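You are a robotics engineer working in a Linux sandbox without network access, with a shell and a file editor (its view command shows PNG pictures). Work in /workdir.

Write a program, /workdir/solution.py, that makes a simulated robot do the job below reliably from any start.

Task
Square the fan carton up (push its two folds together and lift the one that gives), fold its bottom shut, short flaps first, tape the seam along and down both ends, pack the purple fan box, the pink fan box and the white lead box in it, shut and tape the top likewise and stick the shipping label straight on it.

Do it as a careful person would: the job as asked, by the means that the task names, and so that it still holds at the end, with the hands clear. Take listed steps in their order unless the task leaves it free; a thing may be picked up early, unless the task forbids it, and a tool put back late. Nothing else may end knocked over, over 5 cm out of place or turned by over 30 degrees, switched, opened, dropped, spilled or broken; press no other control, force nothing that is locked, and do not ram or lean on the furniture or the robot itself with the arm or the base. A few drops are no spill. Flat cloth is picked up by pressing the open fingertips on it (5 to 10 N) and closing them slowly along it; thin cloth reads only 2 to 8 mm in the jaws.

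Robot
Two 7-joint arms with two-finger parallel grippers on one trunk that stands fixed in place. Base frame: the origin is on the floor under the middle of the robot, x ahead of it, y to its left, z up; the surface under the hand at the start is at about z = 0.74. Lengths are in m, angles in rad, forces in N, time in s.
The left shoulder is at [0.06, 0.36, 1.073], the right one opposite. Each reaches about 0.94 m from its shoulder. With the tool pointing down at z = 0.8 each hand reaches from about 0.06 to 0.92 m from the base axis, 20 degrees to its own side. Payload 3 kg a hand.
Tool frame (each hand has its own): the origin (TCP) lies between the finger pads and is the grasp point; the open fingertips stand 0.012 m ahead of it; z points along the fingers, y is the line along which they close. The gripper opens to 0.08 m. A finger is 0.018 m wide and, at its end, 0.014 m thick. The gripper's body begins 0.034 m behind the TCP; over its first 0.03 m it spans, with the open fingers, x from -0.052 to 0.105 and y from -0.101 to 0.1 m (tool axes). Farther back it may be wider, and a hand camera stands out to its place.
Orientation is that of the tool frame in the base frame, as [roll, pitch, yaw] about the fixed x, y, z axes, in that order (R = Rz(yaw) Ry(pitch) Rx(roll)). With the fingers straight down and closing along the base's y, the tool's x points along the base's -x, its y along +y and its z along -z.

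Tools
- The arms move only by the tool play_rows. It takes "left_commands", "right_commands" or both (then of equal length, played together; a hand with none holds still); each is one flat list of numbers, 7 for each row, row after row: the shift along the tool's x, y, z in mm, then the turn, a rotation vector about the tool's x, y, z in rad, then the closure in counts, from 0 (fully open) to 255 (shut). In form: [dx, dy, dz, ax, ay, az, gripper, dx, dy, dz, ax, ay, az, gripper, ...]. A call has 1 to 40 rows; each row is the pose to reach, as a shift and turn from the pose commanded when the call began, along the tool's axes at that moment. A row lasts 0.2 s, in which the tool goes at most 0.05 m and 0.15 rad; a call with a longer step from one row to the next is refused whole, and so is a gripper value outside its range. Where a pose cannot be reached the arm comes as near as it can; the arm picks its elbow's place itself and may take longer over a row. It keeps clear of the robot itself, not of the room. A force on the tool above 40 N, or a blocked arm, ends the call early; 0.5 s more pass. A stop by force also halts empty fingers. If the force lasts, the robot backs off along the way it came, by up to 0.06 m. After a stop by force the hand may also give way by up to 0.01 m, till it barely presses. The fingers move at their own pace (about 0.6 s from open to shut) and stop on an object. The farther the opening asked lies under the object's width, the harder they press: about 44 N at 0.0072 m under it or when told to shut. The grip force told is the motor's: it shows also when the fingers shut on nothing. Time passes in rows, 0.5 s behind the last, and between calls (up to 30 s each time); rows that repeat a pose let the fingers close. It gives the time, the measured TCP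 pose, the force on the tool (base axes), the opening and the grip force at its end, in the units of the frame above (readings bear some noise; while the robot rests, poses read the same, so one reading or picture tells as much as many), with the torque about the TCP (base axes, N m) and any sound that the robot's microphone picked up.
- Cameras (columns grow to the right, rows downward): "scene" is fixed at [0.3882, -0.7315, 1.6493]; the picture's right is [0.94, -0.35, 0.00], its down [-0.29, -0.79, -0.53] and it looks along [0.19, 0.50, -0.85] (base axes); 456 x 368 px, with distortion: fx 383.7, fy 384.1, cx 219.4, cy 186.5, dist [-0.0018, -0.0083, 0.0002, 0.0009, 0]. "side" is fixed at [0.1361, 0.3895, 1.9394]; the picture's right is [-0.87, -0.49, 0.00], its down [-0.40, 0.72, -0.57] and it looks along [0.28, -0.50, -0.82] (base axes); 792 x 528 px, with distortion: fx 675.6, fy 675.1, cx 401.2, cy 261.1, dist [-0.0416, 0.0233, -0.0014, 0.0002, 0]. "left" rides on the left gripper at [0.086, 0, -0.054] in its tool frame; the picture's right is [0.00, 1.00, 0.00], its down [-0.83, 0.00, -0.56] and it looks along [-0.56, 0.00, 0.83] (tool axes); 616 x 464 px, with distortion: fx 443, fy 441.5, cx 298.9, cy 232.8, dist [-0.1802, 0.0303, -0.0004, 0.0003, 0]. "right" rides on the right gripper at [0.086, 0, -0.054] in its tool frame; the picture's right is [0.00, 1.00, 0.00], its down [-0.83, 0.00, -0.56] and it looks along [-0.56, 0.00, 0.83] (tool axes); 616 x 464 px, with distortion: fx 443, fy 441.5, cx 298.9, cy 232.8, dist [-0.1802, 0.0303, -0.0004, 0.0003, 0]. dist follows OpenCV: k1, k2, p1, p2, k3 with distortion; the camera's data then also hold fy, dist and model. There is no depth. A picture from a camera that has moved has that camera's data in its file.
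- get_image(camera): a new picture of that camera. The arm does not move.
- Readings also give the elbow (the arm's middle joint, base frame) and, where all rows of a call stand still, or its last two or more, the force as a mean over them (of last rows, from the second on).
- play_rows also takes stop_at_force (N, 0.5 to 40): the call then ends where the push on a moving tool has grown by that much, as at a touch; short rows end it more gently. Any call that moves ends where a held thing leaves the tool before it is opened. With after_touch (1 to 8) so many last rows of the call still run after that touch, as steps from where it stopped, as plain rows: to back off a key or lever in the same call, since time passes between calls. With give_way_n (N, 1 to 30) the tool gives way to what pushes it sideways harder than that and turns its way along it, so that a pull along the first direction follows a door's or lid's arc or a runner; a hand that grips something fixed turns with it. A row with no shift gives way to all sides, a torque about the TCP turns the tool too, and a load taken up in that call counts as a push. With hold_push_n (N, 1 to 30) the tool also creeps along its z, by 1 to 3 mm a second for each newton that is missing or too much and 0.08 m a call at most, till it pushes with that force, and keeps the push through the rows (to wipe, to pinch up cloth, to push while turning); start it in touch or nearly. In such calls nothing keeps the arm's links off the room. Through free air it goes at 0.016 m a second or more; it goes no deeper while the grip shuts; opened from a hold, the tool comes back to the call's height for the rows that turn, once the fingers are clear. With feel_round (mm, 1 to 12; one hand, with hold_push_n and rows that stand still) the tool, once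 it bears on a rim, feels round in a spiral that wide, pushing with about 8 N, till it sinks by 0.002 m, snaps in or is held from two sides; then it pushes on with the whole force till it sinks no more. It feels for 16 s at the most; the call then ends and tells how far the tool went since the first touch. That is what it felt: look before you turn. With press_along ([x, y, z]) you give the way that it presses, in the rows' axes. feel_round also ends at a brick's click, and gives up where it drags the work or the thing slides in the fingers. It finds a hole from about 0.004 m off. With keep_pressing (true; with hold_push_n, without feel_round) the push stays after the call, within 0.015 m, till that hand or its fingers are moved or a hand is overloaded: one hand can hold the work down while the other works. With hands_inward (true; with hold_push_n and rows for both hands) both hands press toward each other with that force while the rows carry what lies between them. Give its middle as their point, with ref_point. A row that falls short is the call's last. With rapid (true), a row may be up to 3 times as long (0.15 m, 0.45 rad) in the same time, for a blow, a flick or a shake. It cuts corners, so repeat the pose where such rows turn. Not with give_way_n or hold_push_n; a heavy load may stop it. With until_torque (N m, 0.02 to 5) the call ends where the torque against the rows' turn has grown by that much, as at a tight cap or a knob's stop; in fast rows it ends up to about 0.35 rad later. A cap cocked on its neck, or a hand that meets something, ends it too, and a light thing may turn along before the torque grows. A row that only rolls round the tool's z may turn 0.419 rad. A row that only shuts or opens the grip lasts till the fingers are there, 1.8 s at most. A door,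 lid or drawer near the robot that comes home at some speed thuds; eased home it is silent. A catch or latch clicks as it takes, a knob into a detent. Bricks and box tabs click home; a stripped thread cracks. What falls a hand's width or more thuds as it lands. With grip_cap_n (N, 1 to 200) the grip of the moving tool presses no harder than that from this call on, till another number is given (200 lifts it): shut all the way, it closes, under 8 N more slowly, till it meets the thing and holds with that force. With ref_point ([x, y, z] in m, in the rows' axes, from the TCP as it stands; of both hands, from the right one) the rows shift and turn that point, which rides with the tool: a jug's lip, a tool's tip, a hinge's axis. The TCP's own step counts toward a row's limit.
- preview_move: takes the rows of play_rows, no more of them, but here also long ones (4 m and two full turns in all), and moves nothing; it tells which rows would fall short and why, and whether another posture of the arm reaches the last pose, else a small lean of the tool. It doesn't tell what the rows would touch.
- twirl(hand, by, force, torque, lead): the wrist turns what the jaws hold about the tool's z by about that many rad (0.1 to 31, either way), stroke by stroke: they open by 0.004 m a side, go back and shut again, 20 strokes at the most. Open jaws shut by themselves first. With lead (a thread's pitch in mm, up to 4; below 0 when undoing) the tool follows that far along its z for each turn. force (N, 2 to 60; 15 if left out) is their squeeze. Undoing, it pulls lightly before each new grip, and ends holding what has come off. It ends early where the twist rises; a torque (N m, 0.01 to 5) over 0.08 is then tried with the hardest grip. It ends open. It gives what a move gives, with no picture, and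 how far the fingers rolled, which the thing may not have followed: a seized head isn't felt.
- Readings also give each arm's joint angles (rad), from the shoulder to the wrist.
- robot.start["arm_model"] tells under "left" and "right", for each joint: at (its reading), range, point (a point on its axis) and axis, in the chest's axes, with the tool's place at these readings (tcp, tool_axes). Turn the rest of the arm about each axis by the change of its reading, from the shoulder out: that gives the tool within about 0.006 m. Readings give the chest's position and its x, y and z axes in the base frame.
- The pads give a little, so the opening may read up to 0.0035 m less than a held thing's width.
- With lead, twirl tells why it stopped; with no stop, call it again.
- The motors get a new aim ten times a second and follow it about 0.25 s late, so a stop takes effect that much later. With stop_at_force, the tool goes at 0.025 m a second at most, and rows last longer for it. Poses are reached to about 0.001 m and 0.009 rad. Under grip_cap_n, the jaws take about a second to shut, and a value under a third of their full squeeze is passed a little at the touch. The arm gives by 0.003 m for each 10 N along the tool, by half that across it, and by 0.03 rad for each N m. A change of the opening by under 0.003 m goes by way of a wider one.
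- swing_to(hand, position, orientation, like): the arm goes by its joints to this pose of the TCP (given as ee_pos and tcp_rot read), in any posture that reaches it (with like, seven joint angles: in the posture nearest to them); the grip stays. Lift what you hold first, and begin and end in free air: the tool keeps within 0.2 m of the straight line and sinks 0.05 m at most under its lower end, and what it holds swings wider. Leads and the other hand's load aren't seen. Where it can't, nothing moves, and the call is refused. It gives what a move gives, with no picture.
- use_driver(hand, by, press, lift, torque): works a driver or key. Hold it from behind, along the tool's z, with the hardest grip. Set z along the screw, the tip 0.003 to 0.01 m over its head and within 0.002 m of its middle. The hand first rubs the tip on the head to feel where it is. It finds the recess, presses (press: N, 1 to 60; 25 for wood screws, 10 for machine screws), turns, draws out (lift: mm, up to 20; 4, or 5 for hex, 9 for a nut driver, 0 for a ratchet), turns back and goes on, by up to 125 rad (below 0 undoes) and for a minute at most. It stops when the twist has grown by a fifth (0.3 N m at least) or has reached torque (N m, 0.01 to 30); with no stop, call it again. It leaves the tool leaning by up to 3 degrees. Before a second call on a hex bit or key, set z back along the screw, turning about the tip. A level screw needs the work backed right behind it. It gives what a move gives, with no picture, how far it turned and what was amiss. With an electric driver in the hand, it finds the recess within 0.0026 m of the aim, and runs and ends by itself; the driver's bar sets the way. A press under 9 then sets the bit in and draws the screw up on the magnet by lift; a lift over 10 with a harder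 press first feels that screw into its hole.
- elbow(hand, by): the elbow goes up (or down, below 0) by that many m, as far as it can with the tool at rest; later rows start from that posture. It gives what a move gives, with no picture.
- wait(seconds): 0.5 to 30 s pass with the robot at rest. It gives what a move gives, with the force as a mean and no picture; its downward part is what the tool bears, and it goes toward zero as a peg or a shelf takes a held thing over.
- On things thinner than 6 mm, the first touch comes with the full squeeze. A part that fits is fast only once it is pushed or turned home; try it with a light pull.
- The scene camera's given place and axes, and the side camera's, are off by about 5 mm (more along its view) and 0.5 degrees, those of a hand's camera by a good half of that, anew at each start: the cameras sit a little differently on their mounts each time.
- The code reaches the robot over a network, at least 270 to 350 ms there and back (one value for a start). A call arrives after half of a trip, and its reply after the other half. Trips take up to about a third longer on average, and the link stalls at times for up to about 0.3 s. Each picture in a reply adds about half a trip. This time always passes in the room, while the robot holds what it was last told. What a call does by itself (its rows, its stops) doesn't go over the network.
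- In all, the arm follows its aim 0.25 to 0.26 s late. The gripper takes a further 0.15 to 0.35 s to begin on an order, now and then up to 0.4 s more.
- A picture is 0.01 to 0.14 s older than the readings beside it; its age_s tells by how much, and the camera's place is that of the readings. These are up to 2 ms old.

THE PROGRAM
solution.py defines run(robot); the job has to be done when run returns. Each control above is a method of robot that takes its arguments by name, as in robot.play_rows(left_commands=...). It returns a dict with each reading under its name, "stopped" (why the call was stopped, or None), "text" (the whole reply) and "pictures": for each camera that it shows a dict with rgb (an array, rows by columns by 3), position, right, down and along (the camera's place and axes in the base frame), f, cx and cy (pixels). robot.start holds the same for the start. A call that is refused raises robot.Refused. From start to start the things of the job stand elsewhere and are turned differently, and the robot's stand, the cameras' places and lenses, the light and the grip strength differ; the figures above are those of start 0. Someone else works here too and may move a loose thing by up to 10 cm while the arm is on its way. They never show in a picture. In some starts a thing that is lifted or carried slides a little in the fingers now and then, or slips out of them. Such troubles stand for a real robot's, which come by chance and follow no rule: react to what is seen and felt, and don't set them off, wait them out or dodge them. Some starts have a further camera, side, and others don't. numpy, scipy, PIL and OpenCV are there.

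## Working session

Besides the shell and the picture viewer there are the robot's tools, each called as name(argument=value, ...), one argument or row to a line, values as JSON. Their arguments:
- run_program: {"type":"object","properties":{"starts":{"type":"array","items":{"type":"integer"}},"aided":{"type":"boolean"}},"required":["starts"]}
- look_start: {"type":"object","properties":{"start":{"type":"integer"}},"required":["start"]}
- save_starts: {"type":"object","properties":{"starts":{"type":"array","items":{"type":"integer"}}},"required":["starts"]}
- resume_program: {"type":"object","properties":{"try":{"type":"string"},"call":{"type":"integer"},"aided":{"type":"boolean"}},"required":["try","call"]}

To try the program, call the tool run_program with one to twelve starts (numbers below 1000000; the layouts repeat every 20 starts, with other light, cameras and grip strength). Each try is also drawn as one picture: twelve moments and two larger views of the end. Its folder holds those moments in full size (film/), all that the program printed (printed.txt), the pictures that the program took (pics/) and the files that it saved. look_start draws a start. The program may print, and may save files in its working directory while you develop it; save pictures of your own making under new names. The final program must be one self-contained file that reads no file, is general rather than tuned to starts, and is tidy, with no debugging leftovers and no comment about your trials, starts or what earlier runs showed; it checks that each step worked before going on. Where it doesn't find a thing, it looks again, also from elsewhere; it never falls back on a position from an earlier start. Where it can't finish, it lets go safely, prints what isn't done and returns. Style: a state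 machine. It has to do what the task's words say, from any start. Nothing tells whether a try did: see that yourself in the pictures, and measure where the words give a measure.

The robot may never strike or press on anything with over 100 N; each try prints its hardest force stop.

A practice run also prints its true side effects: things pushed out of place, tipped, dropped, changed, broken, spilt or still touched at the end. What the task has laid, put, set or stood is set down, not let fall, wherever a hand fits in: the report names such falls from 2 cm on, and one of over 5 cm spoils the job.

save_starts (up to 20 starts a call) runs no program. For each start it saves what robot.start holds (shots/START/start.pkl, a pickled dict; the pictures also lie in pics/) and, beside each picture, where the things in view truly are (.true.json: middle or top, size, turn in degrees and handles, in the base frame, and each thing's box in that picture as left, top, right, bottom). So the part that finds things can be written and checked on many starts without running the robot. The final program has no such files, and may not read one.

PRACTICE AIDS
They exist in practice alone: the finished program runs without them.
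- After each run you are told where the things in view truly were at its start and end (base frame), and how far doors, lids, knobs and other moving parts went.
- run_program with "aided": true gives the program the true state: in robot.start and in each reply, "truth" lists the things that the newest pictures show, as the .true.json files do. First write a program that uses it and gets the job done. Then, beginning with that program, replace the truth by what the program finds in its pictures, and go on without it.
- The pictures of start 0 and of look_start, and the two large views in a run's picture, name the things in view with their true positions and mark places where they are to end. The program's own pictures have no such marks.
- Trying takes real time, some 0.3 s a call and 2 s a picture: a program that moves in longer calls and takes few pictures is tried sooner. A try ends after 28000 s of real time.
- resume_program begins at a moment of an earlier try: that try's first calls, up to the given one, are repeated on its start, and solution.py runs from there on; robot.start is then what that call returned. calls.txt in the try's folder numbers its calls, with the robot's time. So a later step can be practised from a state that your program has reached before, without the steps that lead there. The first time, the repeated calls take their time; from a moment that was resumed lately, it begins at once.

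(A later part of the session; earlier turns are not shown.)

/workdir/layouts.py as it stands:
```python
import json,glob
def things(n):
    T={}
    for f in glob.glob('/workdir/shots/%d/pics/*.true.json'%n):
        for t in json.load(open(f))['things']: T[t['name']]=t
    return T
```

```bash
cd /workdir && sed -n 330,583p job.py
```

```text
        hands.touch(5, right=-Z * 0.022)
        hands.grip(right=0.052)
        hands.arms['right'].overhang = CAMERA
        hands.shift(right=Z * 0.08)
        self.eyes.places['gun'] = place

    def fetch_gun(self):
        self.take_gun()
        return self.tape

    def return_gun(self):
        self.put_gun(self.gun_home)
        return self.turn_over if self.to_pack else self.label

    def gun_pose(self, along, up, lean):
        """The tool, when the roller is at this place on the seam and the handle leans back by `lean`."""
        c = self.carton
        return pose(c.point(along, 0, LID + up), rotation(c.side, -lean) @ axes(c.side, -Z)) @ GUN_GRIP

    def tape_path(self):
        out = OUTER_LENGTH + ROLLER
        stages = ((-out - 0.015, 0.04, FIRST_LEAN), (-out - 0.015, -TAPE_DOWN, FIRST_LEAN), (-out, 0, FIRST_LEAN),
                  (-0.02, ROLLER, FIRST_LEAN), (OUTER_LENGTH, ROLLER, -30), (out, -0.015, END_LEAN), (out, -TAPE_DOWN, END_LEAN),
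                  (out + 0.02, -0.05, END_LEAN), (out + 0.02, -0.03, -30), (out + 0.03, 0.06, -10))
        return [self.gun_pose(*stage) for stage in stages]

    def roll_along(self, stages, inward, depth, force, stiffness, push):
        """Roll the tape on through these stages with a steady push. Tells how far inward the surface lay."""
        for stage in stages:
            self.hands.move(right=shifted(self.gun_pose(*stage), inward * depth), speed=0.04, spin=0.3, dwell=2)
            depth += self.hands.bear('right', inward, force, 0.025, push, stiffness)
        return depth

    def roll_on_wall(self, along, heights, lean):
        """Push the roller on an end wall, and roll it through these heights. The wrist's torque tells the push."""
        hands = self.hands
        inward = -np.sign(along) * self.carton.end
        hands.move(right=self.gun_pose(along, heights[0], lean), speed=0.04, spin=0.3, dwell=2)
        lever = np.cross((hands.aim['right'] @ inv(GUN_GRIP))[:3, 3] - hands.aim['right'][:3, 3], -inward)
        idle = hands.torque('right')
        return self.roll_along([(along, up, lean) for up in heights], inward, 0, 4.8, 900,
                               lambda: (hands.torque('right') - idle) @ lever / (lever @ lever))

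    def tape(self):
        """Roll the tape up the far end, along the seam and down the near end."""
        hands = self.hands
        path = self.tape_path()
        hands.prepare(right=path)
        hands.move(right=path[1], speed=0.08, dwell=3)
        weight = hands.force('right')[2]
        out = OUTER_LENGTH + ROLLER
        hands.heard.clear()
        ahead = self.roll_on_wall(-out - 0.008, (-TAPE_DOWN, -0.04, -0.018), FIRST_LEAN) - 0.015
        hands.move(right=[self.gun_pose(ahead - out + 0.007, 0, FIRST_LEAN),
                          self.gun_pose(ahead - out + 0.010, 0.012, FIRST_LEAN)], speed=0.03)
        require('rip' in hands.heard, 'the tape did not take')

        def roll_on_top(depth, *stages):
            return self.roll_along([(ahead + along, ROLLER, lean) for along, lean in stages], -Z, depth, 8, 2500,
                                   lambda: hands.force('right')[2] - weight)

        sunk = roll_on_top(0, (-OUTER_LENGTH + 0.005, FIRST_LEAN), (-0.07, FIRST_LEAN), (-0.02, FIRST_LEAN))
        aside = self.holds()[1]
        hands.move(left=[shifted(hands.aim['left'], Z * 0.03), shifted(aside, Z * 0.03), aside], dwell=2)
        hands.bear('left', -Z, 14, 0.012)
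        roll_on_top(sunk, (0.05, -18), (OUTER_LENGTH - 0.008, -28))
        hands.move(right=[self.gun_pose(ahead + OUTER_LENGTH + 0.014, 0.011, -36),
                          self.gun_pose(ahead + out + 0.007, -0.003, END_LEAN)], speed=0.03, spin=0.3)
        self.roll_on_wall(ahead + out + 0.007, (-0.016, -0.038, -TAPE_DOWN), END_LEAN)
        hands.move(right=path[-3:], speed=0.06, spin=0.4)
        require('snap' in hands.heard, 'the tape was not cut')
        hands.shift(left=Z * 0.04)
        hands.go_home('left')
        return self.return_gun

    # ----- turning over -----

    def turn_over(self):
        hands = self.hands
        c = self.eyes.carton(self.carton, shut=True)
        goal = self.packing_place()
        grip_height = 0.018 - WALL

        def clamp(middle, across, roll, pitch, gap):
            """Open fingertips on both long walls, rolled about the line between them, the wrists raised by `pitch`."""
            poses = []
            for sign in (-1, 1):
                flat = pose(middle + sign * across * (OUTER_WIDTH + gap), rotation(across, roll) @ axes(-sign * across, -Z), (0, 0, TIP))
                edge = flat[:3, 3] + flat[:3, 2] * TIP + Z * FINGER_WIDTH / 2
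                poses.append(turned(flat, np.cross(sign * across, Z), pitch, edge))
            return poses

        start, end = c.point(0, 0, grip_height), goal.point(0, 0, -WALL - grip_height)
        across, squeeze = heading(c.direction + 90), -0.003

        def aloft(share):
            return (start + (end - start) * share) * [1, 1, 0] + Z * (TABLE + 0.225)

        approach = [clamp(start + Z * 0.13, across, 0, 40, 0.02), clamp(start, across, 0, 40, 0.02)]
        clamped = [clamp(start, across, 0, 40, squeeze)]
        lifted = [clamp(start + (aloft(0) - start) * s, across, 0, 40 - 25 * s * s, squeeze) for s in np.linspace(0, 1, 5)[1:]]
        lifted += [clamp(aloft(s), heading(c.direction + 90 + (goal.direction - c.direction) * s), 0, 15 * (1 - s), squeeze)
                   for s in np.linspace(0, 1, 7)[1:]]
        rolled = [clamp(aloft(1), goal.side, roll, 0, squeeze) for roll in np.linspace(0, -180, 13)[1:]]
        lowered = [clamp(aloft(1) + (end + Z * 0.008 - aloft(1)) * s, goal.side, -180, 31 * min(1, 2 * s), squeeze)
                   for s in np.linspace(0, 1, 7)[1:]]
        released = [clamp(end + Z * up, goal.side, -180, 31, gap) for up, gap in ((0, 0.012), (0.03, 0.03), (0.16, 0.05))]

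        hands.opening.update(left=WIDE_OPEN, right=WIDE_OPEN)
        hands.prepare(**together(approach, clamped, lifted, rolled, lowered, released))
        hands.move(**together(approach), speed=0.12)
        hands.move(**together(clamped), speed=0.025, dwell=2)
        hands.move(**together(lifted), speed=0.07, spin=0.4)
        hands.move(**together(rolled), speed=0.07, spin=0.5)
        hands.move(**together(lowered), speed=0.07, spin=0.4)
        hands.touch(3, left=-Z * 0.016, right=-Z * 0.016)
        hands.move(**together(released), speed=0.08)
        self.carton = self.eyes.carton(goal)
        return self.pack

    # ----- packing -----

    def packing(self, name, place, flip, camera):
        """The stages of putting a box in the carton, across it, with the camera to the left (-1) or right (1).

        Shut fingers then push a fan box towards its end, the hand turned to fit; it turns square to push on by opening.
        """
        c, towards = self.carton, BOX_END[name]
        length, _, height = BOXES[name]
        grip = height - (0.022 if towards else 0.014)
        hold = (min(0.02, length / 5), 0, TIP)
        floor, tallest = CARD / 2 - WALL, BOXES['pink'][2]
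        pick = pose(lying(place)[:3, 3] + Z * grip, axes(-Z, heading(place[2] + flip)), hold)

        def carried(along, up):
            return pose(c.point(along * towards, 0, up), axes(-Z, camera * c.side), hold)

        def inside(along, across, up, yaw):
            turn = axes(-Z, camera * c.side * cos(yaw) + towards * c.end * sin(yaw))
            return pose(c.point(along * towards, -camera * across, floor + tallest + up), turn, (0, 0, TIP))

        over, rest = carried(0, FLAP + 0.025 + grip), floor + max(grip, tallest - 0.043)
        stages = dict(reach=[pick @ pose((0.04, 0, -0.25)), shifted(pick, Z * 0.055)],
                      pick=[pick],
                      carry=[shifted(pick, Z * (over[2, 3] - pick[2, 3])), over],
                      lower=[carried(0, rest + 0.014), carried(0.009, rest + 0.010)],
                      lift=[carried(0.009, rest + 0.005), carried(0, floor + tallest + 0.010)])
        if towards:
            stages.update(turn=[inside(0, 0.016, 0.010, 15), inside(-0.005, 0.004, 0.010, 35), inside(-0.015, 0, 0.010, 52),
                                inside(-0.038, 0, 0.010, 52), inside(-0.038, 0, -0.016, 52)],
                          push=[inside(0.010, 0, -0.016, 52)],
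                          square=[inside(0.006, 0.018, -0.016, 0)],
                          leave=[inside(0, 0.018, -0.016, 0), over])
        else:
            stages.update(leave=[over])
        return stages

    def pack(self):
        hands, name = self.hands, self.to_pack[0]
        width = BOXES[name][1]

        def path_of(place, flip, camera):
            return chain(self.packing(name, place, flip, camera))

        if not self.packers(self.carton, name):
            self.carry_carton(self.packing_place())
        ways = [(hand, flip, camera) for hand in self.packers(self.carton, name) or HANDS for flip in (0, 180) for camera in (-1, 1)]
        hand, flip, camera = min(ways, key=lambda way: hands.strain(way[0], path_of(self.eyes.places[name], *way[1:])))
        hands.park(other(hand))
        hands.opening[hand] = width + 0.02
        self.close_in(name, lambda place: {hand: path_of(place, flip, camera)})
        stages = {key: {hand: stage} for key, stage in self.packing(name, self.eyes.places[name], flip, camera).items()}
        hands.move(**stages['pick'], speed=0.05)
        hands.grip(**{hand: 0})
        require(hands.holds(hand, width), 'the %s box was missed' % name)
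        hands.move(**stages['carry'], speed=0.15)
        hands.move(**stages['lower'], speed=0.06, dwell=1)
        hands.touch(3, **{hand: -Z * (0.018 if BOX_END[name] else 0.012)})
        hands.grip(**{hand: width + 0.012})
        hands.move(**stages['lift'], speed=0.06)
        if BOX_END[name]:
            hands.grip(**{hand: 0})
            hands.move(**stages['turn'], speed=0.06)
            hands.move(**stages['push'], speed=0.03)
            hands.move(**stages['square'], speed=0.04)
            hands.grip(**{hand: 0.04})
            hands.grip(**{hand: 0.074})
            hands.grip(**{hand: 0.03})
        hands.move(**stages['leave'], speed=0.1)
        self.to_pack.remove(name)
        self.carton = self.eyes.carton(self.carton)
        return self.pack if self.to_pack else self.square

    # ----- labelling -----

    def labelling(self, place):
        """The stages in which the left hand peels the label off by its free end and lays it on a long flap, far end first."""
        c, free_end = self.carton, heading(place[2])

        def pinching(point, behind, pitch):
            """The fingertips on this point of a label that slopes down ahead; the wrist lies to the left of its line."""
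            in_line = axes(-behind * cos(pitch) - Z * sin(pitch), np.cross(behind, Z))
            return pose(point, in_line @ rotation(Y, -25), (0, 0, TIP))

        def laying(angle, pitch, up=0):
            return pinching(c.point(-0.049 + 0.096 * cos(angle), -LABEL_OFFSET, LID + 0.096 * sin(angle) + up), c.end, pitch)

        pinch = pinching(lying(place)[:3, 3] + free_end * (LABEL_LENGTH / 2 - 0.015) + Z * (FEEDER_HEIGHT + 0.003), free_end, 36)
        laid = laying(19, 46)
        return dict(reach=[shifted(pinch @ pose(-Z * 0.10), Z * 0.13), shifted(pinch, free_end * 0.04 + Z * 0.05)],
                    pinch=[shifted(pinch, free_end * 0.035), pinch],
                    peel=[shifted(pinch, Z * 0.105 - free_end * 0.037), shifted(pinch, Z * 0.17 - free_end * 0.02)],
                    carry=[laying(49, 36, 0.07), laying(49, 36, 0.01)],
                    lay=[laying(49, 36, 0.002), laying(40, 38), laying(30, 42), laid],
                    leave=[shifted(laid, c.end * 0.045), shifted(laid, c.end * 0.05 + Z * 0.06), shifted(laid, Z * 0.08 - c.side * 0.15)])

    def label(self):
        hands, eyes = self.hands, self.eyes
        c = self.carton = eyes.carton(self.carton, shut=True)
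        away = unit(c.side - c.end)
        dabs = [fingertip_on(c.point(along, -LABEL_OFFSET, LID + 0.008), Z, leaning(away, 22, away))
                for along in np.linspace(-0.044, 0.046, 6)]
        hands.opening.update(left=0.032, right=0)
        self.close_in('label', lambda place: {'left': chain(self.labelling(place))})
        stages = self.labelling(eyes.places['label'])
        hands.move(left=stages['pinch'], speed=0.05)
        hands.grip(left=0.010)
        hands.shift(left=Z * 0.010, speed=0.04)
        hands.grip(left=0)
        hands.move(left=stages['peel'], speed=0.04)
        hands.go_home('right')
        hands.move(left=stages['carry'], speed=0.12)
        hands.move(left=stages['lay'], speed=0.03)
        hands.prepare(right=[shifted(dabs[0], c.side * 0.12 + Z * 0.06), *dabs])
        for dab in dabs:
            hands.move(right=dab, speed=0.08)
            require(hands.touch(6, right=-Z * 0.018), 'the lid was not felt')
            hands.bear('right', -Z, 12, 0.008)
            if dab is dabs[0]:
                hands.grip(left=0.024)
                hands.move(left=stages['leave'], speed=0.04)
                hands.go_home('left')
            hands.move(right=dab, speed=0.04)
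        hands.shift(right=Z * 0.08)
        self.carton = eyes.carton(c, shut=True)
        return None


def run(robot):
    job = Job(robot)
    state = job.survey
    while state:
        print(state.__name__)
        state = state()
```

```bash
cd /workdir && cat sight.py && cat dev.py && cat fake.py
```

```text
# ---------------------------------------------------------------------------
# Seeing. A thing is a few convex parts of one paint; it is found by fitting their outline to pictures.
# ---------------------------------------------------------------------------

LENS = np.array([0.086, 0, -0.054])     # a hand's camera, in the tool's frame
LENS_TILT = 34.2                        # between the fingers and its axis
FREE_TILT = 28                          # between the fingers and the middle of its free view
# Red over green and blue over green, as logarithms and against the table's; and how far they may be off.
PAINTS = {'card': (0.34, -0.46, 0.29), 'tape': (0.46, -0.66, 0.19), 'red': (1.0, -0.08, 0.42),
          'purple': (0.13, 0.26, 0.13), 'pink': (0.32, 0.09, 0.14), 'white': (0.05, -0.02, 0.14), 'table': (0, 0, 0.1)}


def watching(target, side, height, tilt):
    """The pose from which a hand's camera looks at a point, from `height` above it and `tilt` towards `side`."""
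    return pose(target + (Z + side * np.tan(np.radians(tilt))) * height, leaning(side, tilt - FREE_TILT, side), LENS)


def tones(rgb):
    red, green, blue = cv2.split(np.log(cv2.GaussianBlur(rgb.astype(np.float32), (0, 0), 0.9) + 4))
    return np.dstack([red - green, blue - green, green])


def table_tone(rgb):
    """The commonest greyish tone of a picture."""
    tone = tones(rgb).reshape(-1, 3)
    middle = np.array([-0.03, -0.04, np.median(tone[:, 2])])
    for spread in (0.25, 0.12, 0.06):
        near = (norm(tone[:, :2] - middle[:2], axis=1) < spread) & (abs(tone[:, 2] - middle[2]) < 0.5)
        middle = np.median(tone[near], axis=0)
    return middle


class Picture:
    def __init__(self, data, grey, gap):
        self.eye = np.array(data['position'])
        self.turn = np.column_stack([data['right'], data['down'], data['along']])
        self.focus, self.centre = np.array([data['f'], data['fy']]), np.array([data['cx'], data['cy']])
        self.lens = data['dist']
        self.tone = (tones(data['rgb']) - grey).astype(np.float32)
        self.free = np.ones(self.tone.shape[:2], np.float32)
        tool = pose(self.eye, rotation(self.turn[:, 0], LENS_TILT) @ axes(self.turn[:, 2], -self.turn[:, 1]), LENS)
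        for side in (-1, 1):
            finger = [(x, side * (gap / 2 + y), z) for x in (-0.012, 0.012)
                      for y, z in ((-0.002, TIP + 0.002), (0.016, TIP + 0.002), (0.028, -0.02), (0.028, -0.034), (-0.002, -0.034))]
            cv2.fillConvexPoly(self.free, cv2.convexHull(self.project(placed(finger, tool)).astype(np.int32)), 0)

    def project(self, points):
        x, y, z = np.moveaxis((points - self.eye) @ self.turn, -1, 0)
        x, y = x / np.maximum(z, 0.005), y / np.maximum(z, 0.005)
        k1, k2, p1, p2, k3 = self.lens
        r = np.minimum(x * x + y * y, 2)
        swell = 1 + r * (k1 + r * (k2 + r * k3))
        bent = [x * swell + 2 * p1 * x * y + p2 * (r + 2 * x * x), y * swell + p1 * (r + 2 * y * y) + 2 * p2 * x * y]
        return np.stack(bent, axis=-1) * self.focus + self.centre

    def cast(self, points, height):
        """Where the rays through these points meet a level plane."""
        return self.eye + (points - self.eye) * (height - self.eye[2]) / (points[:, 2:] - self.eye[2])

    def likeness(self, paint):
        """For each pixel, from 0 to 1, how like the paint it is; NaN where the fingers are."""
        red, blue, spread = PAINTS[paint]
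        alike = 1 / (1 + (np.hypot(self.tone[..., 0] - red, self.tone[..., 1] - blue) / spread) ** 6)
        if paint == 'white':
            alike *= np.clip((self.tone[..., 2] - 0.07) / 0.25, 0, 1)
        if paint == 'table':
            alike *= self.tone[..., 2] > -0.6
        return np.where(self.free > 0, alike, np.nan).astype(np.float32)

    def sample(self, image, points):
        pixels = self.project(points).astype(np.float32)
        return cv2.remap(image, pixels[..., 0], pixels[..., 1], cv2.INTER_LINEAR, borderValue=np.nan)

    def share(self, paint, points):
        """How much of these points shows the paint."""
        seen = self.sample(self.likeness(paint), np.array([points]))
        return np.nan_to_num(seen).sum() / max(np.isfinite(seen).sum(), 0.3 * len(points))

    def plan_view(self, paint, height, low, high, step):
        """The likeness on a level rectangle, with x along the rows; and the points of it."""
        xs, ys = np.meshgrid(np.arange(low[0], high[0], step), np.arange(low[1], high[1], step), indexing='ij')
        grid = np.dstack([xs, ys, np.full_like(xs, height)])
        return self.sample(self.likeness(paint), grid), grid

    def outline(self, parts):
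        """Points along the outline of these parts, as weights of all their corners, and a step outward from each."""
        corners, weights, onward, owners, rings = np.vstack(parts), [], [], [], []
        one, first = np.eye(len(corners)), 0
        for k, part in enumerate(parts):
            shadow = self.cast(part, TABLE)[:, :2].astype(np.float32)
            ring = cv2.convexHull(shadow, returnPoints=False)[:, 0]
            rings.append(shadow[ring])
            for a, b in zip(first + ring, first + np.roll(ring, -1)):
                count = int(norm(corners[a] - corners[b]) / 0.005) + 1
                weights += [one[a] + (one[b] - one[a]) * (i + 0.5) / count for i in range(count)]
                onward += [corners[b] - corners[a]] * count
                owners += [k] * count
            first += len(part)
        points = np.array(weights) @ corners
        outward = np.cross(points - self.eye, onward)
        outward /= norm(outward, axis=1, keepdims=True) + 1e-12
        beyond = self.cast(points + outward * 0.004, TABLE)
        bare = [all(cv2.pointPolygonTest(ring, (x, y), False) < 0 for ring in rings) for x, y, _ in beyond]
        return np.array(weights)[bare], outward[bare]


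class Shape:
    """`parts(place)` gives the corners of each convex part; `units` are small steps of each number of a place."""

    def __init__(self, paint, parts, units=(0.001, 0.001, 0.5)):
        self.paint, self.parts, self.units = paint, parts, np.array(units)

    @classmethod
    def rigid(cls, paint, *parts):
        return cls(paint, lambda place: [placed(part, lying(place)) for part in parts])

    @classmethod
    def carton(cls, rim, shut):
        """Its place is x, y, direction and corner, and then how far each flap leans in, unless they are shut."""
        def parts(place):
            carton = Carton(*place[:4], rim)
            return [carton.walls()] + ([] if shut else carton.flaps(place[4:]))
        return cls('card', parts, (0.001, 0.001, 0.5, 0.5) + (() if shut else (0.5,) * 4))

    def candidates(self, picture, guess, reach, sweep, count):
        """The places within `reach` and `sweep` of the guess where the picture has most of this shape, and how much."""
        top = np.vstack(self.parts(guess))[:, 2].max()
        size = norm(picture.cast(np.vstack(self.parts(guess)), top)[:, :2] - guess[:2], axis=1).max()
        step = max(0.004, size / 40)
        half = int(size / step) + 6
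        view, grid = picture.plan_view(self.paint, top, guess[:2] - reach - half * step, guess[:2] + reach + half * step, step)
        without_print = binary_fill_holes(cv2.morphologyEx(np.nan_to_num(view), cv2.MORPH_CLOSE, np.ones((3, 3))) > 0.5)
        view = np.where(np.isnan(view), 0, without_print - 0.4).astype(np.float32)
        found = []
        for turn in np.arange(-sweep, sweep + 1, 5):
            place = np.array([*guess[:2], guess[2] + turn, *guess[3:]])
            body = np.zeros((2 * half + 1,) * 2, np.float32)
            for part in self.parts(place):
                shadow = (picture.cast(part, top)[:, :2] - guess[:2])[:, ::-1] / step + half
                cv2.fillConvexPoly(body, cv2.convexHull(shadow.round().astype(np.int32)), 1)
            fringe = cv2.dilate(body, np.ones((7, 7))) - body
            match = cv2.matchTemplate(view, body / body.sum() - fringe / fringe.sum(), cv2.TM_CCORR)
            for i, j in np.argwhere((match == cv2.dilate(match, np.ones((9, 9)))) & (match > 0.3)):
                found.append((np.array([*grid[i + half, j + half, :2], *place[2:]]), match[i, j]))
        best = []
        for place, match in sorted(found, key=lambda entry: -entry[1]):
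            if len(best) < count and all(norm((place - other)[:3] / [0.02, 0.02, 15]) > 1 for other, _ in best):
                best.append((place, match))
        return best

    def fit(self, pictures, place, reaches=(0.024, 0.014, 0.008, 0.005, 0.004, 0.004)):
        """The place near this one that fits the pictures best, and the share of the outline that is then seen."""
        place = np.array(place, float)
        likenesses = [picture.likeness(self.paint) for picture in pictures]
        for reach in reaches:
            parts = self.parts(place)
            corners = np.vstack(parts)
            nudged = np.array([np.vstack(self.parts(place + nudge)) - corners for nudge in np.diag(self.units)])
            slopes, misses, strengths = [], [], []
            for picture, likeness in zip(pictures, likenesses):
                weights, outward = picture.outline(parts)
                points = weights @ corners
                step = norm(points - picture.eye, axis=1).mean() / picture.focus[0] / 2     # half a pixel
                offsets = np.arange(-int(reach / step) - 4, int(reach / step) + 5) * step
                across = picture.sample(likeness, points[:, None] + outward[:, None] * offsets[:, None])
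                seen = np.isfinite(across[:, len(offsets) // 2])
                offsets = offsets[4:-4]
                drop = np.clip(np.nan_to_num(across[:, :-8] - across[:, 8:]), 0, 1) ** 2
                best = (drop * np.exp(-(offsets / reach) ** 2)).argmax(1)
                drop *= abs(np.arange(len(offsets)) - best[:, None]) <= 4
                misses.append((drop @ offsets / (drop.sum(1) + 1e-9))[seen])
                strengths.append(np.clip(drop.max(1) * 4, 0, 1)[seen])
                slopes.append(((weights @ nudged) * outward).sum(2).T[seen])
            slopes, misses, strengths = np.vstack(slopes), np.hstack(misses), np.hstack(strengths)
            change = np.zeros(len(place))
            for _ in range(5):
                trust = strengths / (1 + ((misses - slopes @ change) / (reach / 2)) ** 2) ** 2
                change = np.linalg.solve(slopes.T * trust @ slopes + 1e-7 * np.eye(len(place)), slopes.T * trust @ misses)
            place += change * self.units
        return place, (strengths * (abs(misses - slopes @ change) < 0.003)).sum() / max(len(misses), 25)

    def find(self, pictures, guess, reach, sweep, count=3):
        """The best place round the guess, and how sure it is, from 0 to 1."""
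        best = (None, 0)
        for picture in pictures:
            for place, match in self.candidates(picture, np.array(guess, float), np.array(reach), sweep, count):
                place, seen = self.fit([picture], place)
                best = max(best, (place, np.sqrt(seen * match)), key=lambda entry: entry[1])
        return best if best[0] is None else (self.fit(pictures, best[0], (0.008, 0.005, 0.005))[0], best[1])


SHAPES = {'flat': Shape.rigid('card', block(2 * FLAT_HALF, 0.301, 0.009, 0.003)),
          'gun': Shape.rigid('red', HANDLE, disc(0.036, 0.053)),
          'label': Shape.rigid('white', block(LABEL_LENGTH, LABEL_WIDTH, FEEDER_HEIGHT, FEEDER_HEIGHT - 0.0001)),
          'purple': Shape.rigid('purple', block(*BOXES['purple'])),
          'pink': Shape.rigid('pink', block(*BOXES['pink'])),
          'white': Shape.rigid('white', block(*BOXES['white'], BOXES['white'][2] - 0.0001))}


def table_edge(pictures):
    """The x at which the table's top begins."""
    views = [picture.plan_view('table', TABLE, (0.1, -0.6), (0.8, 0.5), 0.004) for picture in pictures]
    rows = np.hstack([view for view, _ in views])
    is_table = np.nansum(rows, axis=1) > 0.25 * np.isfinite(rows).sum(1) + 1
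    begins = np.flatnonzero(np.convolve(is_table, np.ones(8), 'valid') == 8)
    return views[0][1][begins[0], 0, 0] if len(begins) and begins[0] else None

_run=run
def run(robot):
    import pickle, builtins, sys, linecache, traceback
    np.set_printoptions(precision=4, suppress=True, linewidth=160)
    class Proxy:
        def __init__(s):
            s.Refused=robot.Refused; s.old=[]; s.f=open('log.pkl','wb'); s.n=0; s.truth={}
            if REPLAY:
                with open('/workdir/runs/%s/log.pkl'%REPLAY[0],'rb') as f:
                    for i in range(REPLAY[1]+1): s.old.append(pickle.load(f))
                s.start=pickle.loads(s.old[0][2])
            else:
                s.start=robot.start
                if 'arm_model' not in s.start: s.start=dict(s.start,arm_model=pickle.load(open('/workdir/shots/6/start.pkl','rb'))['arm_model'])
            s.keep('start',{},s.start)
        def keep(s,name,kw,r):
            f=sys._getframe(2); where=[]
            while f:
                if type(f.f_locals.get('self')).__name__ not in('Hands','Arm') and f.f_code.co_name not in('run','<module>') and f.f_globals is globals(): where.append((f.f_code.co_name,f.f_lineno))
                f=f.f_back
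            if isinstance(r,dict):
                for t in r.get('truth',[]): s.truth[t['name']]=t
            pickle.dump((name,dict(kw,where=where),pickle.dumps(r)),s.f); s.f.flush()
        def __getattr__(s,name):
            def call(**kw):
                s.n+=1
                if s.n<len(s.old):
                    nm,k,r=s.old[s.n]; r=pickle.loads(r)
                    if nm!=name: raise SystemExit('replay diverged at %d: %s was %s'%(s.n,name,nm))
                    for a in kw:
                        if a.endswith('commands') and (a not in k or len(k[a])!=len(kw[a]) or np.abs(np.array(k[a])-kw[a]).max()>0.05): _print('replay differs at',s.n)
                else:
                    try: r=getattr(robot,name)(**kw)
                    except robot.Refused as e: r=str(e)
                s.keep(name,kw,r)
                if isinstance(r,str): raise robot.Refused(r)
                return r
            return call
    _print=builtins.print
    px=Proxy()
    def quiet(*a,**k):
        if px.n>=len(px.old): _print('#%d'%px.n,*a,**k)
    globals()['print']=quiet
    try: _run(px)
    except (Trouble,robot.Refused) as e:
        print('ABORT',e)
        try: px.get_image(camera='side')
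        except robot.Refused: pass
"""offline kinematic check:  python3 fake.py [layouts]"""
import pickle,sys,json,os,warnings; warnings.simplefilter('ignore')
for f in ('core.py','things.py','sight.py','eyes.py','job.py','layouts.py'): exec(open('/workdir/'+f).read())
np.set_printoptions(precision=2,suppress=True,linewidth=170)
def boxpts(x,y,z,n=(2,5,3)): return np.array([[a,b,c] for a in np.linspace(*x,n[0]) for b in np.linspace(*y,n[1]) for c in np.linspace(*z,n[2])])/1000
HANDP=np.vstack([boxpts((-20,20),(-102,102),(-35,-100),(2,9,3)),boxpts((-52,-28),(-15,15),(-44,-85),(2,2,2)),np.array([[x,y,z] for x,z in((93,-48),(110,-70),(93,-84),(76,-62),(55,-80)) for y in(-13,13)])/1000])
GUNP=np.array([[-107+55*cos(a),60+55*sin(a),z] for a in range(0,360,30) for z in(-27,27)]+[[13*cos(a),13*sin(a),z] for a in range(0,360,90) for z in(-27,27)]+[[-297,33,0],[-240,33,0]])/1000
def spheres(arm,q,gap,gun):
    p,R,P,A=arm.chain(q[None]); p,R,P,A=p[0],R[0],P[0],A[0]
    f=np.array([[x,s*(gap/2+t),z] for x in(-.009,.009) for s in(-1,1) for t,z in((.014,.012),(.026,-.025))])
    H=np.vstack([HANDP,f]+([(inv(GUN_GRIP)@np.c_[GUNP,np.ones(len(GUNP))].T).T[:,:3]] if gun else []))@R.T+p
    d=A[4]*np.sign(A[4]@(P[3]-P[4]))
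    L=[P[0]+(P[2]-P[0])*s for s in(.5,.75,1)]+[P[3]]+[P[4]+d*s for s in(.38,.3,.22,.14,.07,0)]+[p-R[:,2]*s for s in(.14,.2,.24)]
    r=[.065]*4+[.06]*6+[.046,.05,.045]
    return np.vstack([L,H]),np.r_[r,np.zeros(len(H))],len(L)
def boxdist(P,c,yaw,size):
    d=np.abs((P-c)@axes(Z,heading(yaw)))-np.array(size)/2
    return norm(np.maximum(d,0),axis=1)+np.minimum(d.max(1),0)
class Fake:
    class Refused(Exception): pass
    def __init__(s,n):
        s.start=pickle.load(open('/workdir/shots/%d/start.pkl'%n,'rb')); s.T=T=layout(n); s.arms={h:Arm(s.start,h) for h in HANDS}
        s.q={h:np.array(s.start[h+'_joint angles']) for h in HANDS}; s.gap={h:.08 for h in HANDS}; s.cmd={h:s.fk(h) for h in HANDS}
        s.obs={k:(np.array(t['centre']),t['yaw'],t['size']) for k,t in T.items() if isinstance(t,dict) and 'size' in t and 'centre' in t and k not in('fan carton','leaflet','shipping label') and t['size'][2]<0.2}
        e=T['edge']; s.obs['table']=(np.array([e+.4,0,.715]),0,(.8,2,.05)); s.obs['wall']=(np.array([.5,T['red tape gun']['centre'][1]-.27-.5,1]),0,(3,1,3))
        s.obs['leaflet']=None
        s.gun=False; s.reset(); s.time=0; s.job=None; s.skip=set()
    def reset(s): s.w={}
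    def note(s,k,v,what):
        if v<s.w.get(k,(9,))[0]:
            f=sys._getframe(1)
            while f and not isinstance(f.f_locals.get('self'),(Job,Eyes)): f=f.f_back
            s.w[k]=(v,what+'@%s%d'%(f.f_code.co_name[:3],f.f_lineno))
    def fk(s,h): p,R,_,_=s.arms[h].chain(s.q[h][None]); return pose(p[0],R[0])
    def check(s,hands,tag=''):
        S={h:spheres(s.arms[h],s.q[h],s.gap[h],s.gun and h=='right') for h in HANDS}
        for h in hands:
            a=s.arms[h]; m=np.minimum(s.q[h]-a.low,a.high-s.q[h]); s.note(h[0]+'J',m.min(),'j%d'%(m.argmin()+1)+tag)
            P,r,nl=S[h]
            for k,o in s.obs.items():
                if k in s.skip or (k=='red tape gun' and s.gun): continue
                d=(off_segment(P*[1,0,1],np.array([s.T['leaf'],0,.74]),np.array([s.T['leaf']+.097,0,1.005])) if o is None else boxdist(P,*o))-r
                if k=='red tape gun':
                    Q=(P-o[0])@axes(Z,heading(o[1]))-[.035,.009,0]
                    d=np.minimum(np.maximum(norm(Q[:,:2],axis=1)-.055,Q[:,2]-.027),np.minimum(boxdist(Q,np.array([-.125,-.027,0]),0,(.131,.022,.03)),boxdist(Q,np.array([.06,-.052,0]),0,(.12,.044,.056))))-r
                if k=='table': d=d[:nl+len(HANDP)]
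                i=d.argmin(); s.note(h[0]+'C',d[i],k.split()[0]+(':link%d'%i if i<nl else ':h%d'%(i-nl))+tag)
            c=getattr(s.job,'carton',None)
            if c is not None:
                top=c.rim+(FLAP if getattr(s,'open',True) else .01); n=len(P) if tag or getattr(s,'transit',0) else nl-4
                d=boxdist(P[:n],c.middle+Z*top/2,c.direction,(.247,.207,top))-r[:n]; s.note(h[0]+'C',d.min(),'carton:%d'%d.argmin()+tag)
        if s.gun:
            a=s.arms['right']; _,_,P,A=a.chain(s.q['right'][None]); tip=(s.fk('right')@[.115,0,0,1])[:3]
            s.note('rC',min(off_segment(tip,a.shoulder,P[0,2]),off_segment(tip,a.shoulder-.085*A[0,1],a.shoulder+.085*A[0,1]))-.085,'handle'+tag)
        nl=S['left'][2]
        for h,o in (HANDS,HANDS[::-1]):
            P,r,_=S[h]; d=norm(P[:,None]-S[o][0][:nl],axis=2)-r[:,None]-S[o][1][:nl]; i,j=np.unravel_index(d.argmin(),d.shape); s.note('AA',d.min(),'%s%d/%d'%(h[0],i,j)+tag)
            T=s.fk(o); Q=(P-T[:3,3])@T[:3,:3]
            for nm,c,z in (('body',(0,0,-.0675),(.04,.204,.065)),('back',(-.04,0,-.065),(.024,.03,.041)),('cam',(.093,0,-.066),(.034,.026,.036)),('fing',(0,0,-.012),(.018,s.gap[o]+.04,.047))):
                d=boxdist(Q,np.array(c),0,z)-r; s.note('HH',d.min(),'%s%d/%s'%(h[0],d.argmin(),nm)+tag)
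    def reply(s,stopped=None,text=''):
        r={'stopped':stopped,'text':text,'t':s.time}
        for h in HANDS:
            T=s.cmd[h]; r.update({h+'_ee_pos':T[:3,3],h+'_tcp_rot':Rotation.from_matrix(T[:3,:3]).as_euler('xyz'),h+'_force':[0,0,0],h+'_moment':[0,0,0],h+'_finger_gap':s.gap[h],h+'_joint angles':s.q[h]})
        return r
    def play_rows(s,stop_at_force=None,**kw):
        rows={h:np.reshape(kw[h+'_commands'],(-1,7)) for h in HANDS if h+'_commands' in kw}; base=dict(s.cmd); n=len(next(iter(rows.values())))
        if stop_at_force: n=(n+1)//2
        for k in range(n):
            for h,R in rows.items():
                s.cmd[h]=base[h]@pose(R[k,:3]/1000,Rotation.from_rotvec(R[k,3:6]).as_matrix()); s.gap[h]=.08*(1-R[k,6]/255)
                q,e,_,_=s.arms[h].solve(s.q[h][None],s.cmd[h],4); s.q[h]=q[0]; s.note(h[0]+'E',-e[0],str(s.cmd[h][:3,3]))
            if k%2==0 or k==n-1: s.check(rows)
        s.time+=n*.2+.9
        return s.reply(*(('touch','as much as was asked') if stop_at_force else ()))
    def wait(s,seconds): s.time+=seconds; return s.reply()
    def swing_to(s,hand,position,orientation,like):
        q0=s.q[hand]; s.cmd[hand]=pose(position,Rotation.from_euler('xyz',orientation).as_matrix())
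        for t in np.linspace(0,1,9): s.q[hand]=q0+(np.array(like)-q0)*t; s.check([hand],'~')
        if os.environ.get('V'): print('      swing',hand,np.array(like))
        s.time+=4; return s.reply()
    def report(s):
        o=[]
        for k,lim in(('lE',-.002),('rE',-.002),('lJ',.08),('rJ',.08),('lC',.008),('rC',.008),('AA',.02),('HH',.01)):
            if k in s.w and s.w[k][0]<lim: o.append('%s %.3f %s'%(k,*s.w[k]))
        s.reset(); return '; '.join(o)
def layout(n):
    T=things(n); x=json.load(open('/workdir/extra.json')).get(str(n),{}) if os.path.exists('/workdir/extra.json') else {}
    for k,v in x.items(): T.setdefault(k,v)
    if 'fan carton' not in T: T['fan carton']=dict(centre=[.55,-.25,.742],yaw=-90)
    c=np.array(T['fan carton']['centre']); u=heading(T['fan carton']['yaw'])
    if 'red tape gun' not in T: T['red tape gun']=dict(centre=list(c+u*.43+Z*.027),yaw=0,size=[.31,.128,.058])
    if 'label feeder' not in T: L=T['shipping label']; T['label feeder']=dict(centre=list(np.array(L['centre'])+.026*heading(L['yaw']+90)-Z*.038),yaw=L['yaw'],size=[.12,.118,.075])
    if 'edge' not in T: T['edge']=T['red scrap tray']['centre'][0]-.29 if 'red scrap tray' in T else T['leaflet']['centre'][0]-.527 if 'leaflet' in T else T['label feeder']['centre'][0]-.34
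    T['leaf']=T['leaflet']['centre'][0]-.097 if 'leaflet' in T else T['edge']+.42
    return T
exec(open('/workdir/fakejob.py').read())
```

```bash
cd /workdir; cat trace.py; cat vt.py; cat mont.py
```

```text
"""trace.py RUN [from to] [q]"""
import sys,glob,pickle,re,numpy as np
def load(run):
    d=glob.glob('/workdir/runs/%s*'%run)[0]; f=open(d+'/log.pkl','rb'); out=[]
    while True:
        try: n,kw,r=pickle.load(f)
        except EOFError: return d,out
        out.append((n,kw,pickle.loads(r)))
if __name__=='__main__':
    d,L=load(sys.argv[1]); src=open(d+'/solution.py').read().split('\n'); a=[int(x) for x in sys.argv[2:] if x.lstrip('-').isdigit()]; a=(a+[0,10**6][len(a):]); T={}; last=''
    if a[0]<0: a[0]+=len(L)
    for i,(n,kw,r) in enumerate(L):
        if isinstance(r,dict):
            for t in r.get('truth',[]): T[t['name']]=t
        if not a[0]<=i<=a[1] or n=='start': continue
        w=kw.get('where',[]); line=src[w[0][1]-1].strip().replace('hands.','').replace('self.','')[:34] if w else ''
        if isinstance(r,str): print(i,n,line,'REFUSED',r); continue
        if n=='get_image':
            if 'p' in sys.argv[2:]: print(i,'pic',kw['camera'])
            continue
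        o='%d %s%s|'%(i,'' if n=='play_rows' else n[:5]+' ',line)
        for h in('left','right'):
            if h+'_commands' in kw or kw.get('hand')==h or np.linalg.norm(r[h+'_force'])>2.5:
                o+=' %s F%s g%.0f'%(h[0].upper(),','.join('%.0f'%x for x in r[h+'_force']),r[h+'_finger_gap']*1000)
                if 'x' in sys.argv[2:]: o+=' '+','.join('%.0f'%(x*1000) for x in r[h+'_ee_pos'])
                if 'q' in sys.argv[2:]: o+=' q'+','.join('%.1f'%x for x in r[h+'_joint angles'])
                if 'm' in sys.argv[2:]: o+=' M'+','.join('%.2f'%x for x in r[h+'_moment'])
        s=' '.join(''.join(w[0] for w in k.split()[2:])+'=%.0f'%t['now'] for k,t in sorted(T.items()) if abs(t.get('now',0))>2.5 and 'back wall' not in k and 'right wall' not in k)
        if 'fan carton' in T: c=T['fan carton']; s+=' c%s/%d/%d'%(','.join('%.0f'%(x*1000) for x in c['centre']),c['yaw'],c['tilt'])
        if s!=last: o+=' | '+s; last=s
        ex=[l for l in r['text'].split('\n') if not l.startswith(('t:','left_','right_','chest','left joints','right joints','stops so far','head'))]
        print(o,' '.join('TOUCH' if 'as much as was asked' in l else '!!'+l[:170] for l in ex))
import glob,sys,time,pickle
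for f in('core.py','things.py','sight.py','layouts.py'): exec(open(f).read())
from trace import load
np.set_printoptions(precision=1,suppress=True,linewidth=200)
def pics(run):
    d,L=load(run); grey={}; out=[]; last=L[0][2]
    for n,kw,r in L:
        if n=='get_image':
            c=kw['camera']
            if c not in HANDS: continue
            p=r['pictures'][c]; grey.setdefault(c,table_tone(p['rgb'])); P=Picture(p,grey[c],last[c+'_finger_gap']); P.rgb=p['rgb']; P.cam=c; P.where=kw['where']; out.append(P)
        elif isinstance(r,dict): last=r
    return out
def draw(P,items):
    im=P.rgb[...,::-1].copy(); im[P.free==0]//=2
    for sh,pl in items:
        if pl is None: continue
        c=sh.parts(pl); w,nn=P.outline(c)
        for q in P.project(w@np.vstack(c)):
            if abs(q).max()<3000: cv2.circle(im,tuple(q.round().astype(int)),1,(0,255,0),-1)
    return im
def sheet(ims,cols,w,name='a'):
    ims=[cv2.resize(i,(w,w*464//616),interpolation=cv2.INTER_AREA) for i in ims]
    while len(ims)%cols: ims.append(ims[0]*0)
    cv2.imwrite('v/%s.jpg'%name,np.vstack([np.hstack(ims[i:i+cols]) for i in range(0,len(ims),cols)]),[1,92])
def tru(n):
    T=things(n%20); o={}
    for k,nm in(('purple','purple fan box'),('pink','pink fan box'),('white','white lead box'),('label','shipping label')): o[k]=np.array([*T[nm]['centre'][:2],T[nm]['yaw']+90])
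    if 'fan carton' in T: c=T['fan carton']; o['flat']=np.array([*(np.array(c['centre'])+.1*heading(c['yaw']))[:2],c['yaw']])
    return o
SH=SHAPES
def err(pl,t): return 'none' if pl is None else '%s'%np.array([*(pl[:2]-t[:2])*1000,wrap(pl[2]-t[2],180)]) if t is not None else '(%.3f %.3f %.1f)'%tuple(pl[:3])
#!/usr/bin/env python3
"""mont.py out cols width files..."""
import sys,cv2,numpy as np,os
out,cols,w=sys.argv[1],int(sys.argv[2]),int(sys.argv[3]); ims=[]
if os.path.exists('/workdir/v/'+out+'.jpg'): os.remove('/workdir/v/'+out+'.jpg')
for f in sys.argv[4:]:
    if not os.path.exists(f.split('@')[0].rstrip('~')): continue
    crop=None
    if '@' in f: f,c=f.split('@'); crop=list(map(int,c.split(',')))
    im=cv2.imread(f.rstrip('~'))
    if f.endswith('~'): im=im[::-1,::-1].copy()
    if crop: im=im[crop[1]:crop[3],crop[0]:crop[2]]
    im=cv2.resize(im,(w,int(im.shape[0]*w/im.shape[1])),interpolation=cv2.INTER_AREA if w<im.shape[1] else cv2.INTER_CUBIC)
    cv2.putText(im,os.path.basename(f)[:-4],(3,14),0,0.5,(0,255,255),1); ims.append(im)
h=max(i.shape[0] for i in ims); ims=[np.vstack([i,np.zeros((h-i.shape[0],w,3),np.uint8)]) for i in ims]
while len(ims)%cols: ims.append(np.zeros_like(ims[0]))
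cv2.imwrite('/workdir/v/'+out+'.jpg',np.vstack([np.hstack(ims[i:i+cols]) for i in range(0,len(ims),cols)]),[1,92])
```

```bash
cd /workdir && cat fakejob.py && cat layouts.py && cat exp_label.py | head -80
```

```text
def require(*a): pass
NAMES=dict(purple='purple fan box',pink='pink fan box',white='white lead box',label='shipping label')
def truth_place(T,name):
    if name=='gun': g=T['red tape gun']; return np.array([*(np.array(g['centre'])+.035*heading(g['yaw'])+.009*heading(g['yaw']+90))[:2],g['yaw']])
    if name=='flat': c=T['fan carton']; return np.array([*(np.array(c['centre'])+.1*heading(c['yaw']))[:2],c['yaw']])
    t=T[NAMES[name]]; return np.array([*t['centre'][:2],180+wrap(t['yaw']+90-180,180)])
Eyes.shoot=lambda s,*h:[]
def _spot(s,name,*a): s.places.setdefault(name,truth_place(s.robot.T,name)); return True
Eyes.spot=_spot; Eyes.unmoved=lambda *a:True
Shape.find=lambda s,p,g,*a:(np.array(g)*([1,1,1,1]+[0]*(len(g)-4)),1)
_prep=Hands.prepare
def prep(s,**k):
    r=s.robot; r.transit=1
    if 'clear_of' in k: r.open=False
    try: _prep(s,**k)
    finally: r.transit=0
    if os.environ.get('V'): print('   ',sys._getframe(1).f_code.co_name,list(k),r.report())
Hands.prepare=prep
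Hands.bear=lambda s,*a,**k:0.0
_take,_put=Job.take_gun,Job.put_gun
def take(s): r=s.hands.robot; r.skip={'red tape gun'}; _take(s); r.gun=True; r.skip=set()
def put(s,place):
    r=s.hands.robot; r.skip={'red tape gun'}; _put(s,place); r.gun=False; r.skip=set(); r.obs['red tape gun']=(np.array([*place[:2],.769])-.035*heading(place[2])-.009*heading(place[2]+90),*r.obs['red tape gun'][1:])
Job.take_gun,Job.put_gun=take,put
def one(n):
    global table_edge
    r=Fake(n); j=r.job=Job(r); table_edge=lambda p:r.T['edge']-.006; out='%2d'%n; st=j.survey; info=''; r.open=True
    while st:
        ph=st.__name__; r.skip=set()
        if ph=='pack': ph=j.to_pack[0]; r.obs.pop(NAMES[ph]); r.open=True
        if ph=='label': r.skip={'label feeder'}
        if ph=='stand_up': r.job=None
        try: st=st()
        except Trouble as e: out+='\n     %s TROUBLE %s'%(ph,e); break
        r.job=j
        p='%.2f,%.2f,%d'%tuple(j.carton.place[:3]) if j.carton else ''
        if not info.endswith(p): info+=' %s:%s'%(ph[:3],p)
        w=r.report()
        if w: out+='\n     %s: %s'%(ph,w)
        if ph==os.environ.get('END'): break
    return out[:2]+info+' t=%.0f'%r.time+out[2:]
if __name__=='__main__':
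    from multiprocessing import Pool
    with Pool(2) as p:
        for o in p.imap(one,[int(a) for a in sys.argv[1:]] or range(20)): print(o)
import json,glob
def things(n):
    T={}
    for f in glob.glob('/workdir/shots/%d/pics/*.true.json'%n):
        for t in json.load(open(f))['things']: T[t['name']]=t
    return T
def run(robot):
    h=Hands(robot); T=robot.truth
    def snap(c='right'):
        robot.get_image(camera=c); h.wait(.5); t=T.get('shipping label'); print(c,t and (t['centre'],t['yaw'],t['tilt'],t['foot_top_z']),h.force('left').round(1),round(h.gap('left'),4))
    p=pose((.504,.168,.816-.022),axes(-Z,heading(173)),(0,0,TIP)); q=pose((.42,.42,.822-.022),axes(-Z,heading(110)),(0,0,TIP))
    h.opening['left']=.066
    h.move(right=pose((.5,-.6,1.2),axes(-Z,-X)))
    h.move(left=[shifted(p,Z*.1),p]); h.grip(left=0); h.move(left=[shifted(p,Z*.1),shifted(q,Z*.1),q]); h.touch(3,left=-Z*.012); h.grip(left=.07); h.shift(left=Z*.1)
    d=heading(167); L=np.array([.679,.138,.815]); left=np.cross(d,Z)
    def hand(tip,pitch,d=d): return pose(tip,axes(-d*cos(pitch)-Z*sin(pitch),np.cross(d,Z)),(0,0,TIP))
    tip=L+d*(.057-.014)+Z*.006; pin=hand(tip,36)
    far=np.array([.51,-.11,.7515]); e=heading(185)
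    def lay(a,r,pitch,up=0): return hand(far+e*r*cos(a)+Z*(r*sin(a)+up),pitch,e)
    way=[lay(49,.097,36,.03),lay(49,.097,36,.002),lay(40,.096,38),lay(30,.096,42),lay(20,.096,46),lay(12,.095,50),lay(7.5,.094,52)]
    h.opening['left']=.03
    h.prepare(left=[shifted(pin,d*.04+Z*.1),pin,shifted(pin,Z*.14),shifted(way[0],Z*.1),*way])
    h.prepare(right=[watching(far-X*.05+Z*.03,heading(280),.12,66)])
    h.move(left=shifted(pin,d*.03))
    h.move(left=pin,speed=.04); h.grip(left=0); snap('left')
    h.move(left=[hand(tip-d*s*(1-cos(40))+Z*s*sin(40),36) for s in(.1,.16)]+[shifted(pin,Z*.14)],speed=.04)
    h.move(left=[shifted(way[0],Z*.1),way[0]],speed=.1); snap()
    for w in way[1:]:
        h.move(left=w,speed=.03); snap()
    h.grip(left=.005); snap()
    for b in(.008,.02,.04):
        h.move(left=shifted(way[-1],Z*(.003+b*.3)+e*b),speed=.03); snap()
    h.shift(left=Z*.05); snap(); snap('side')
```

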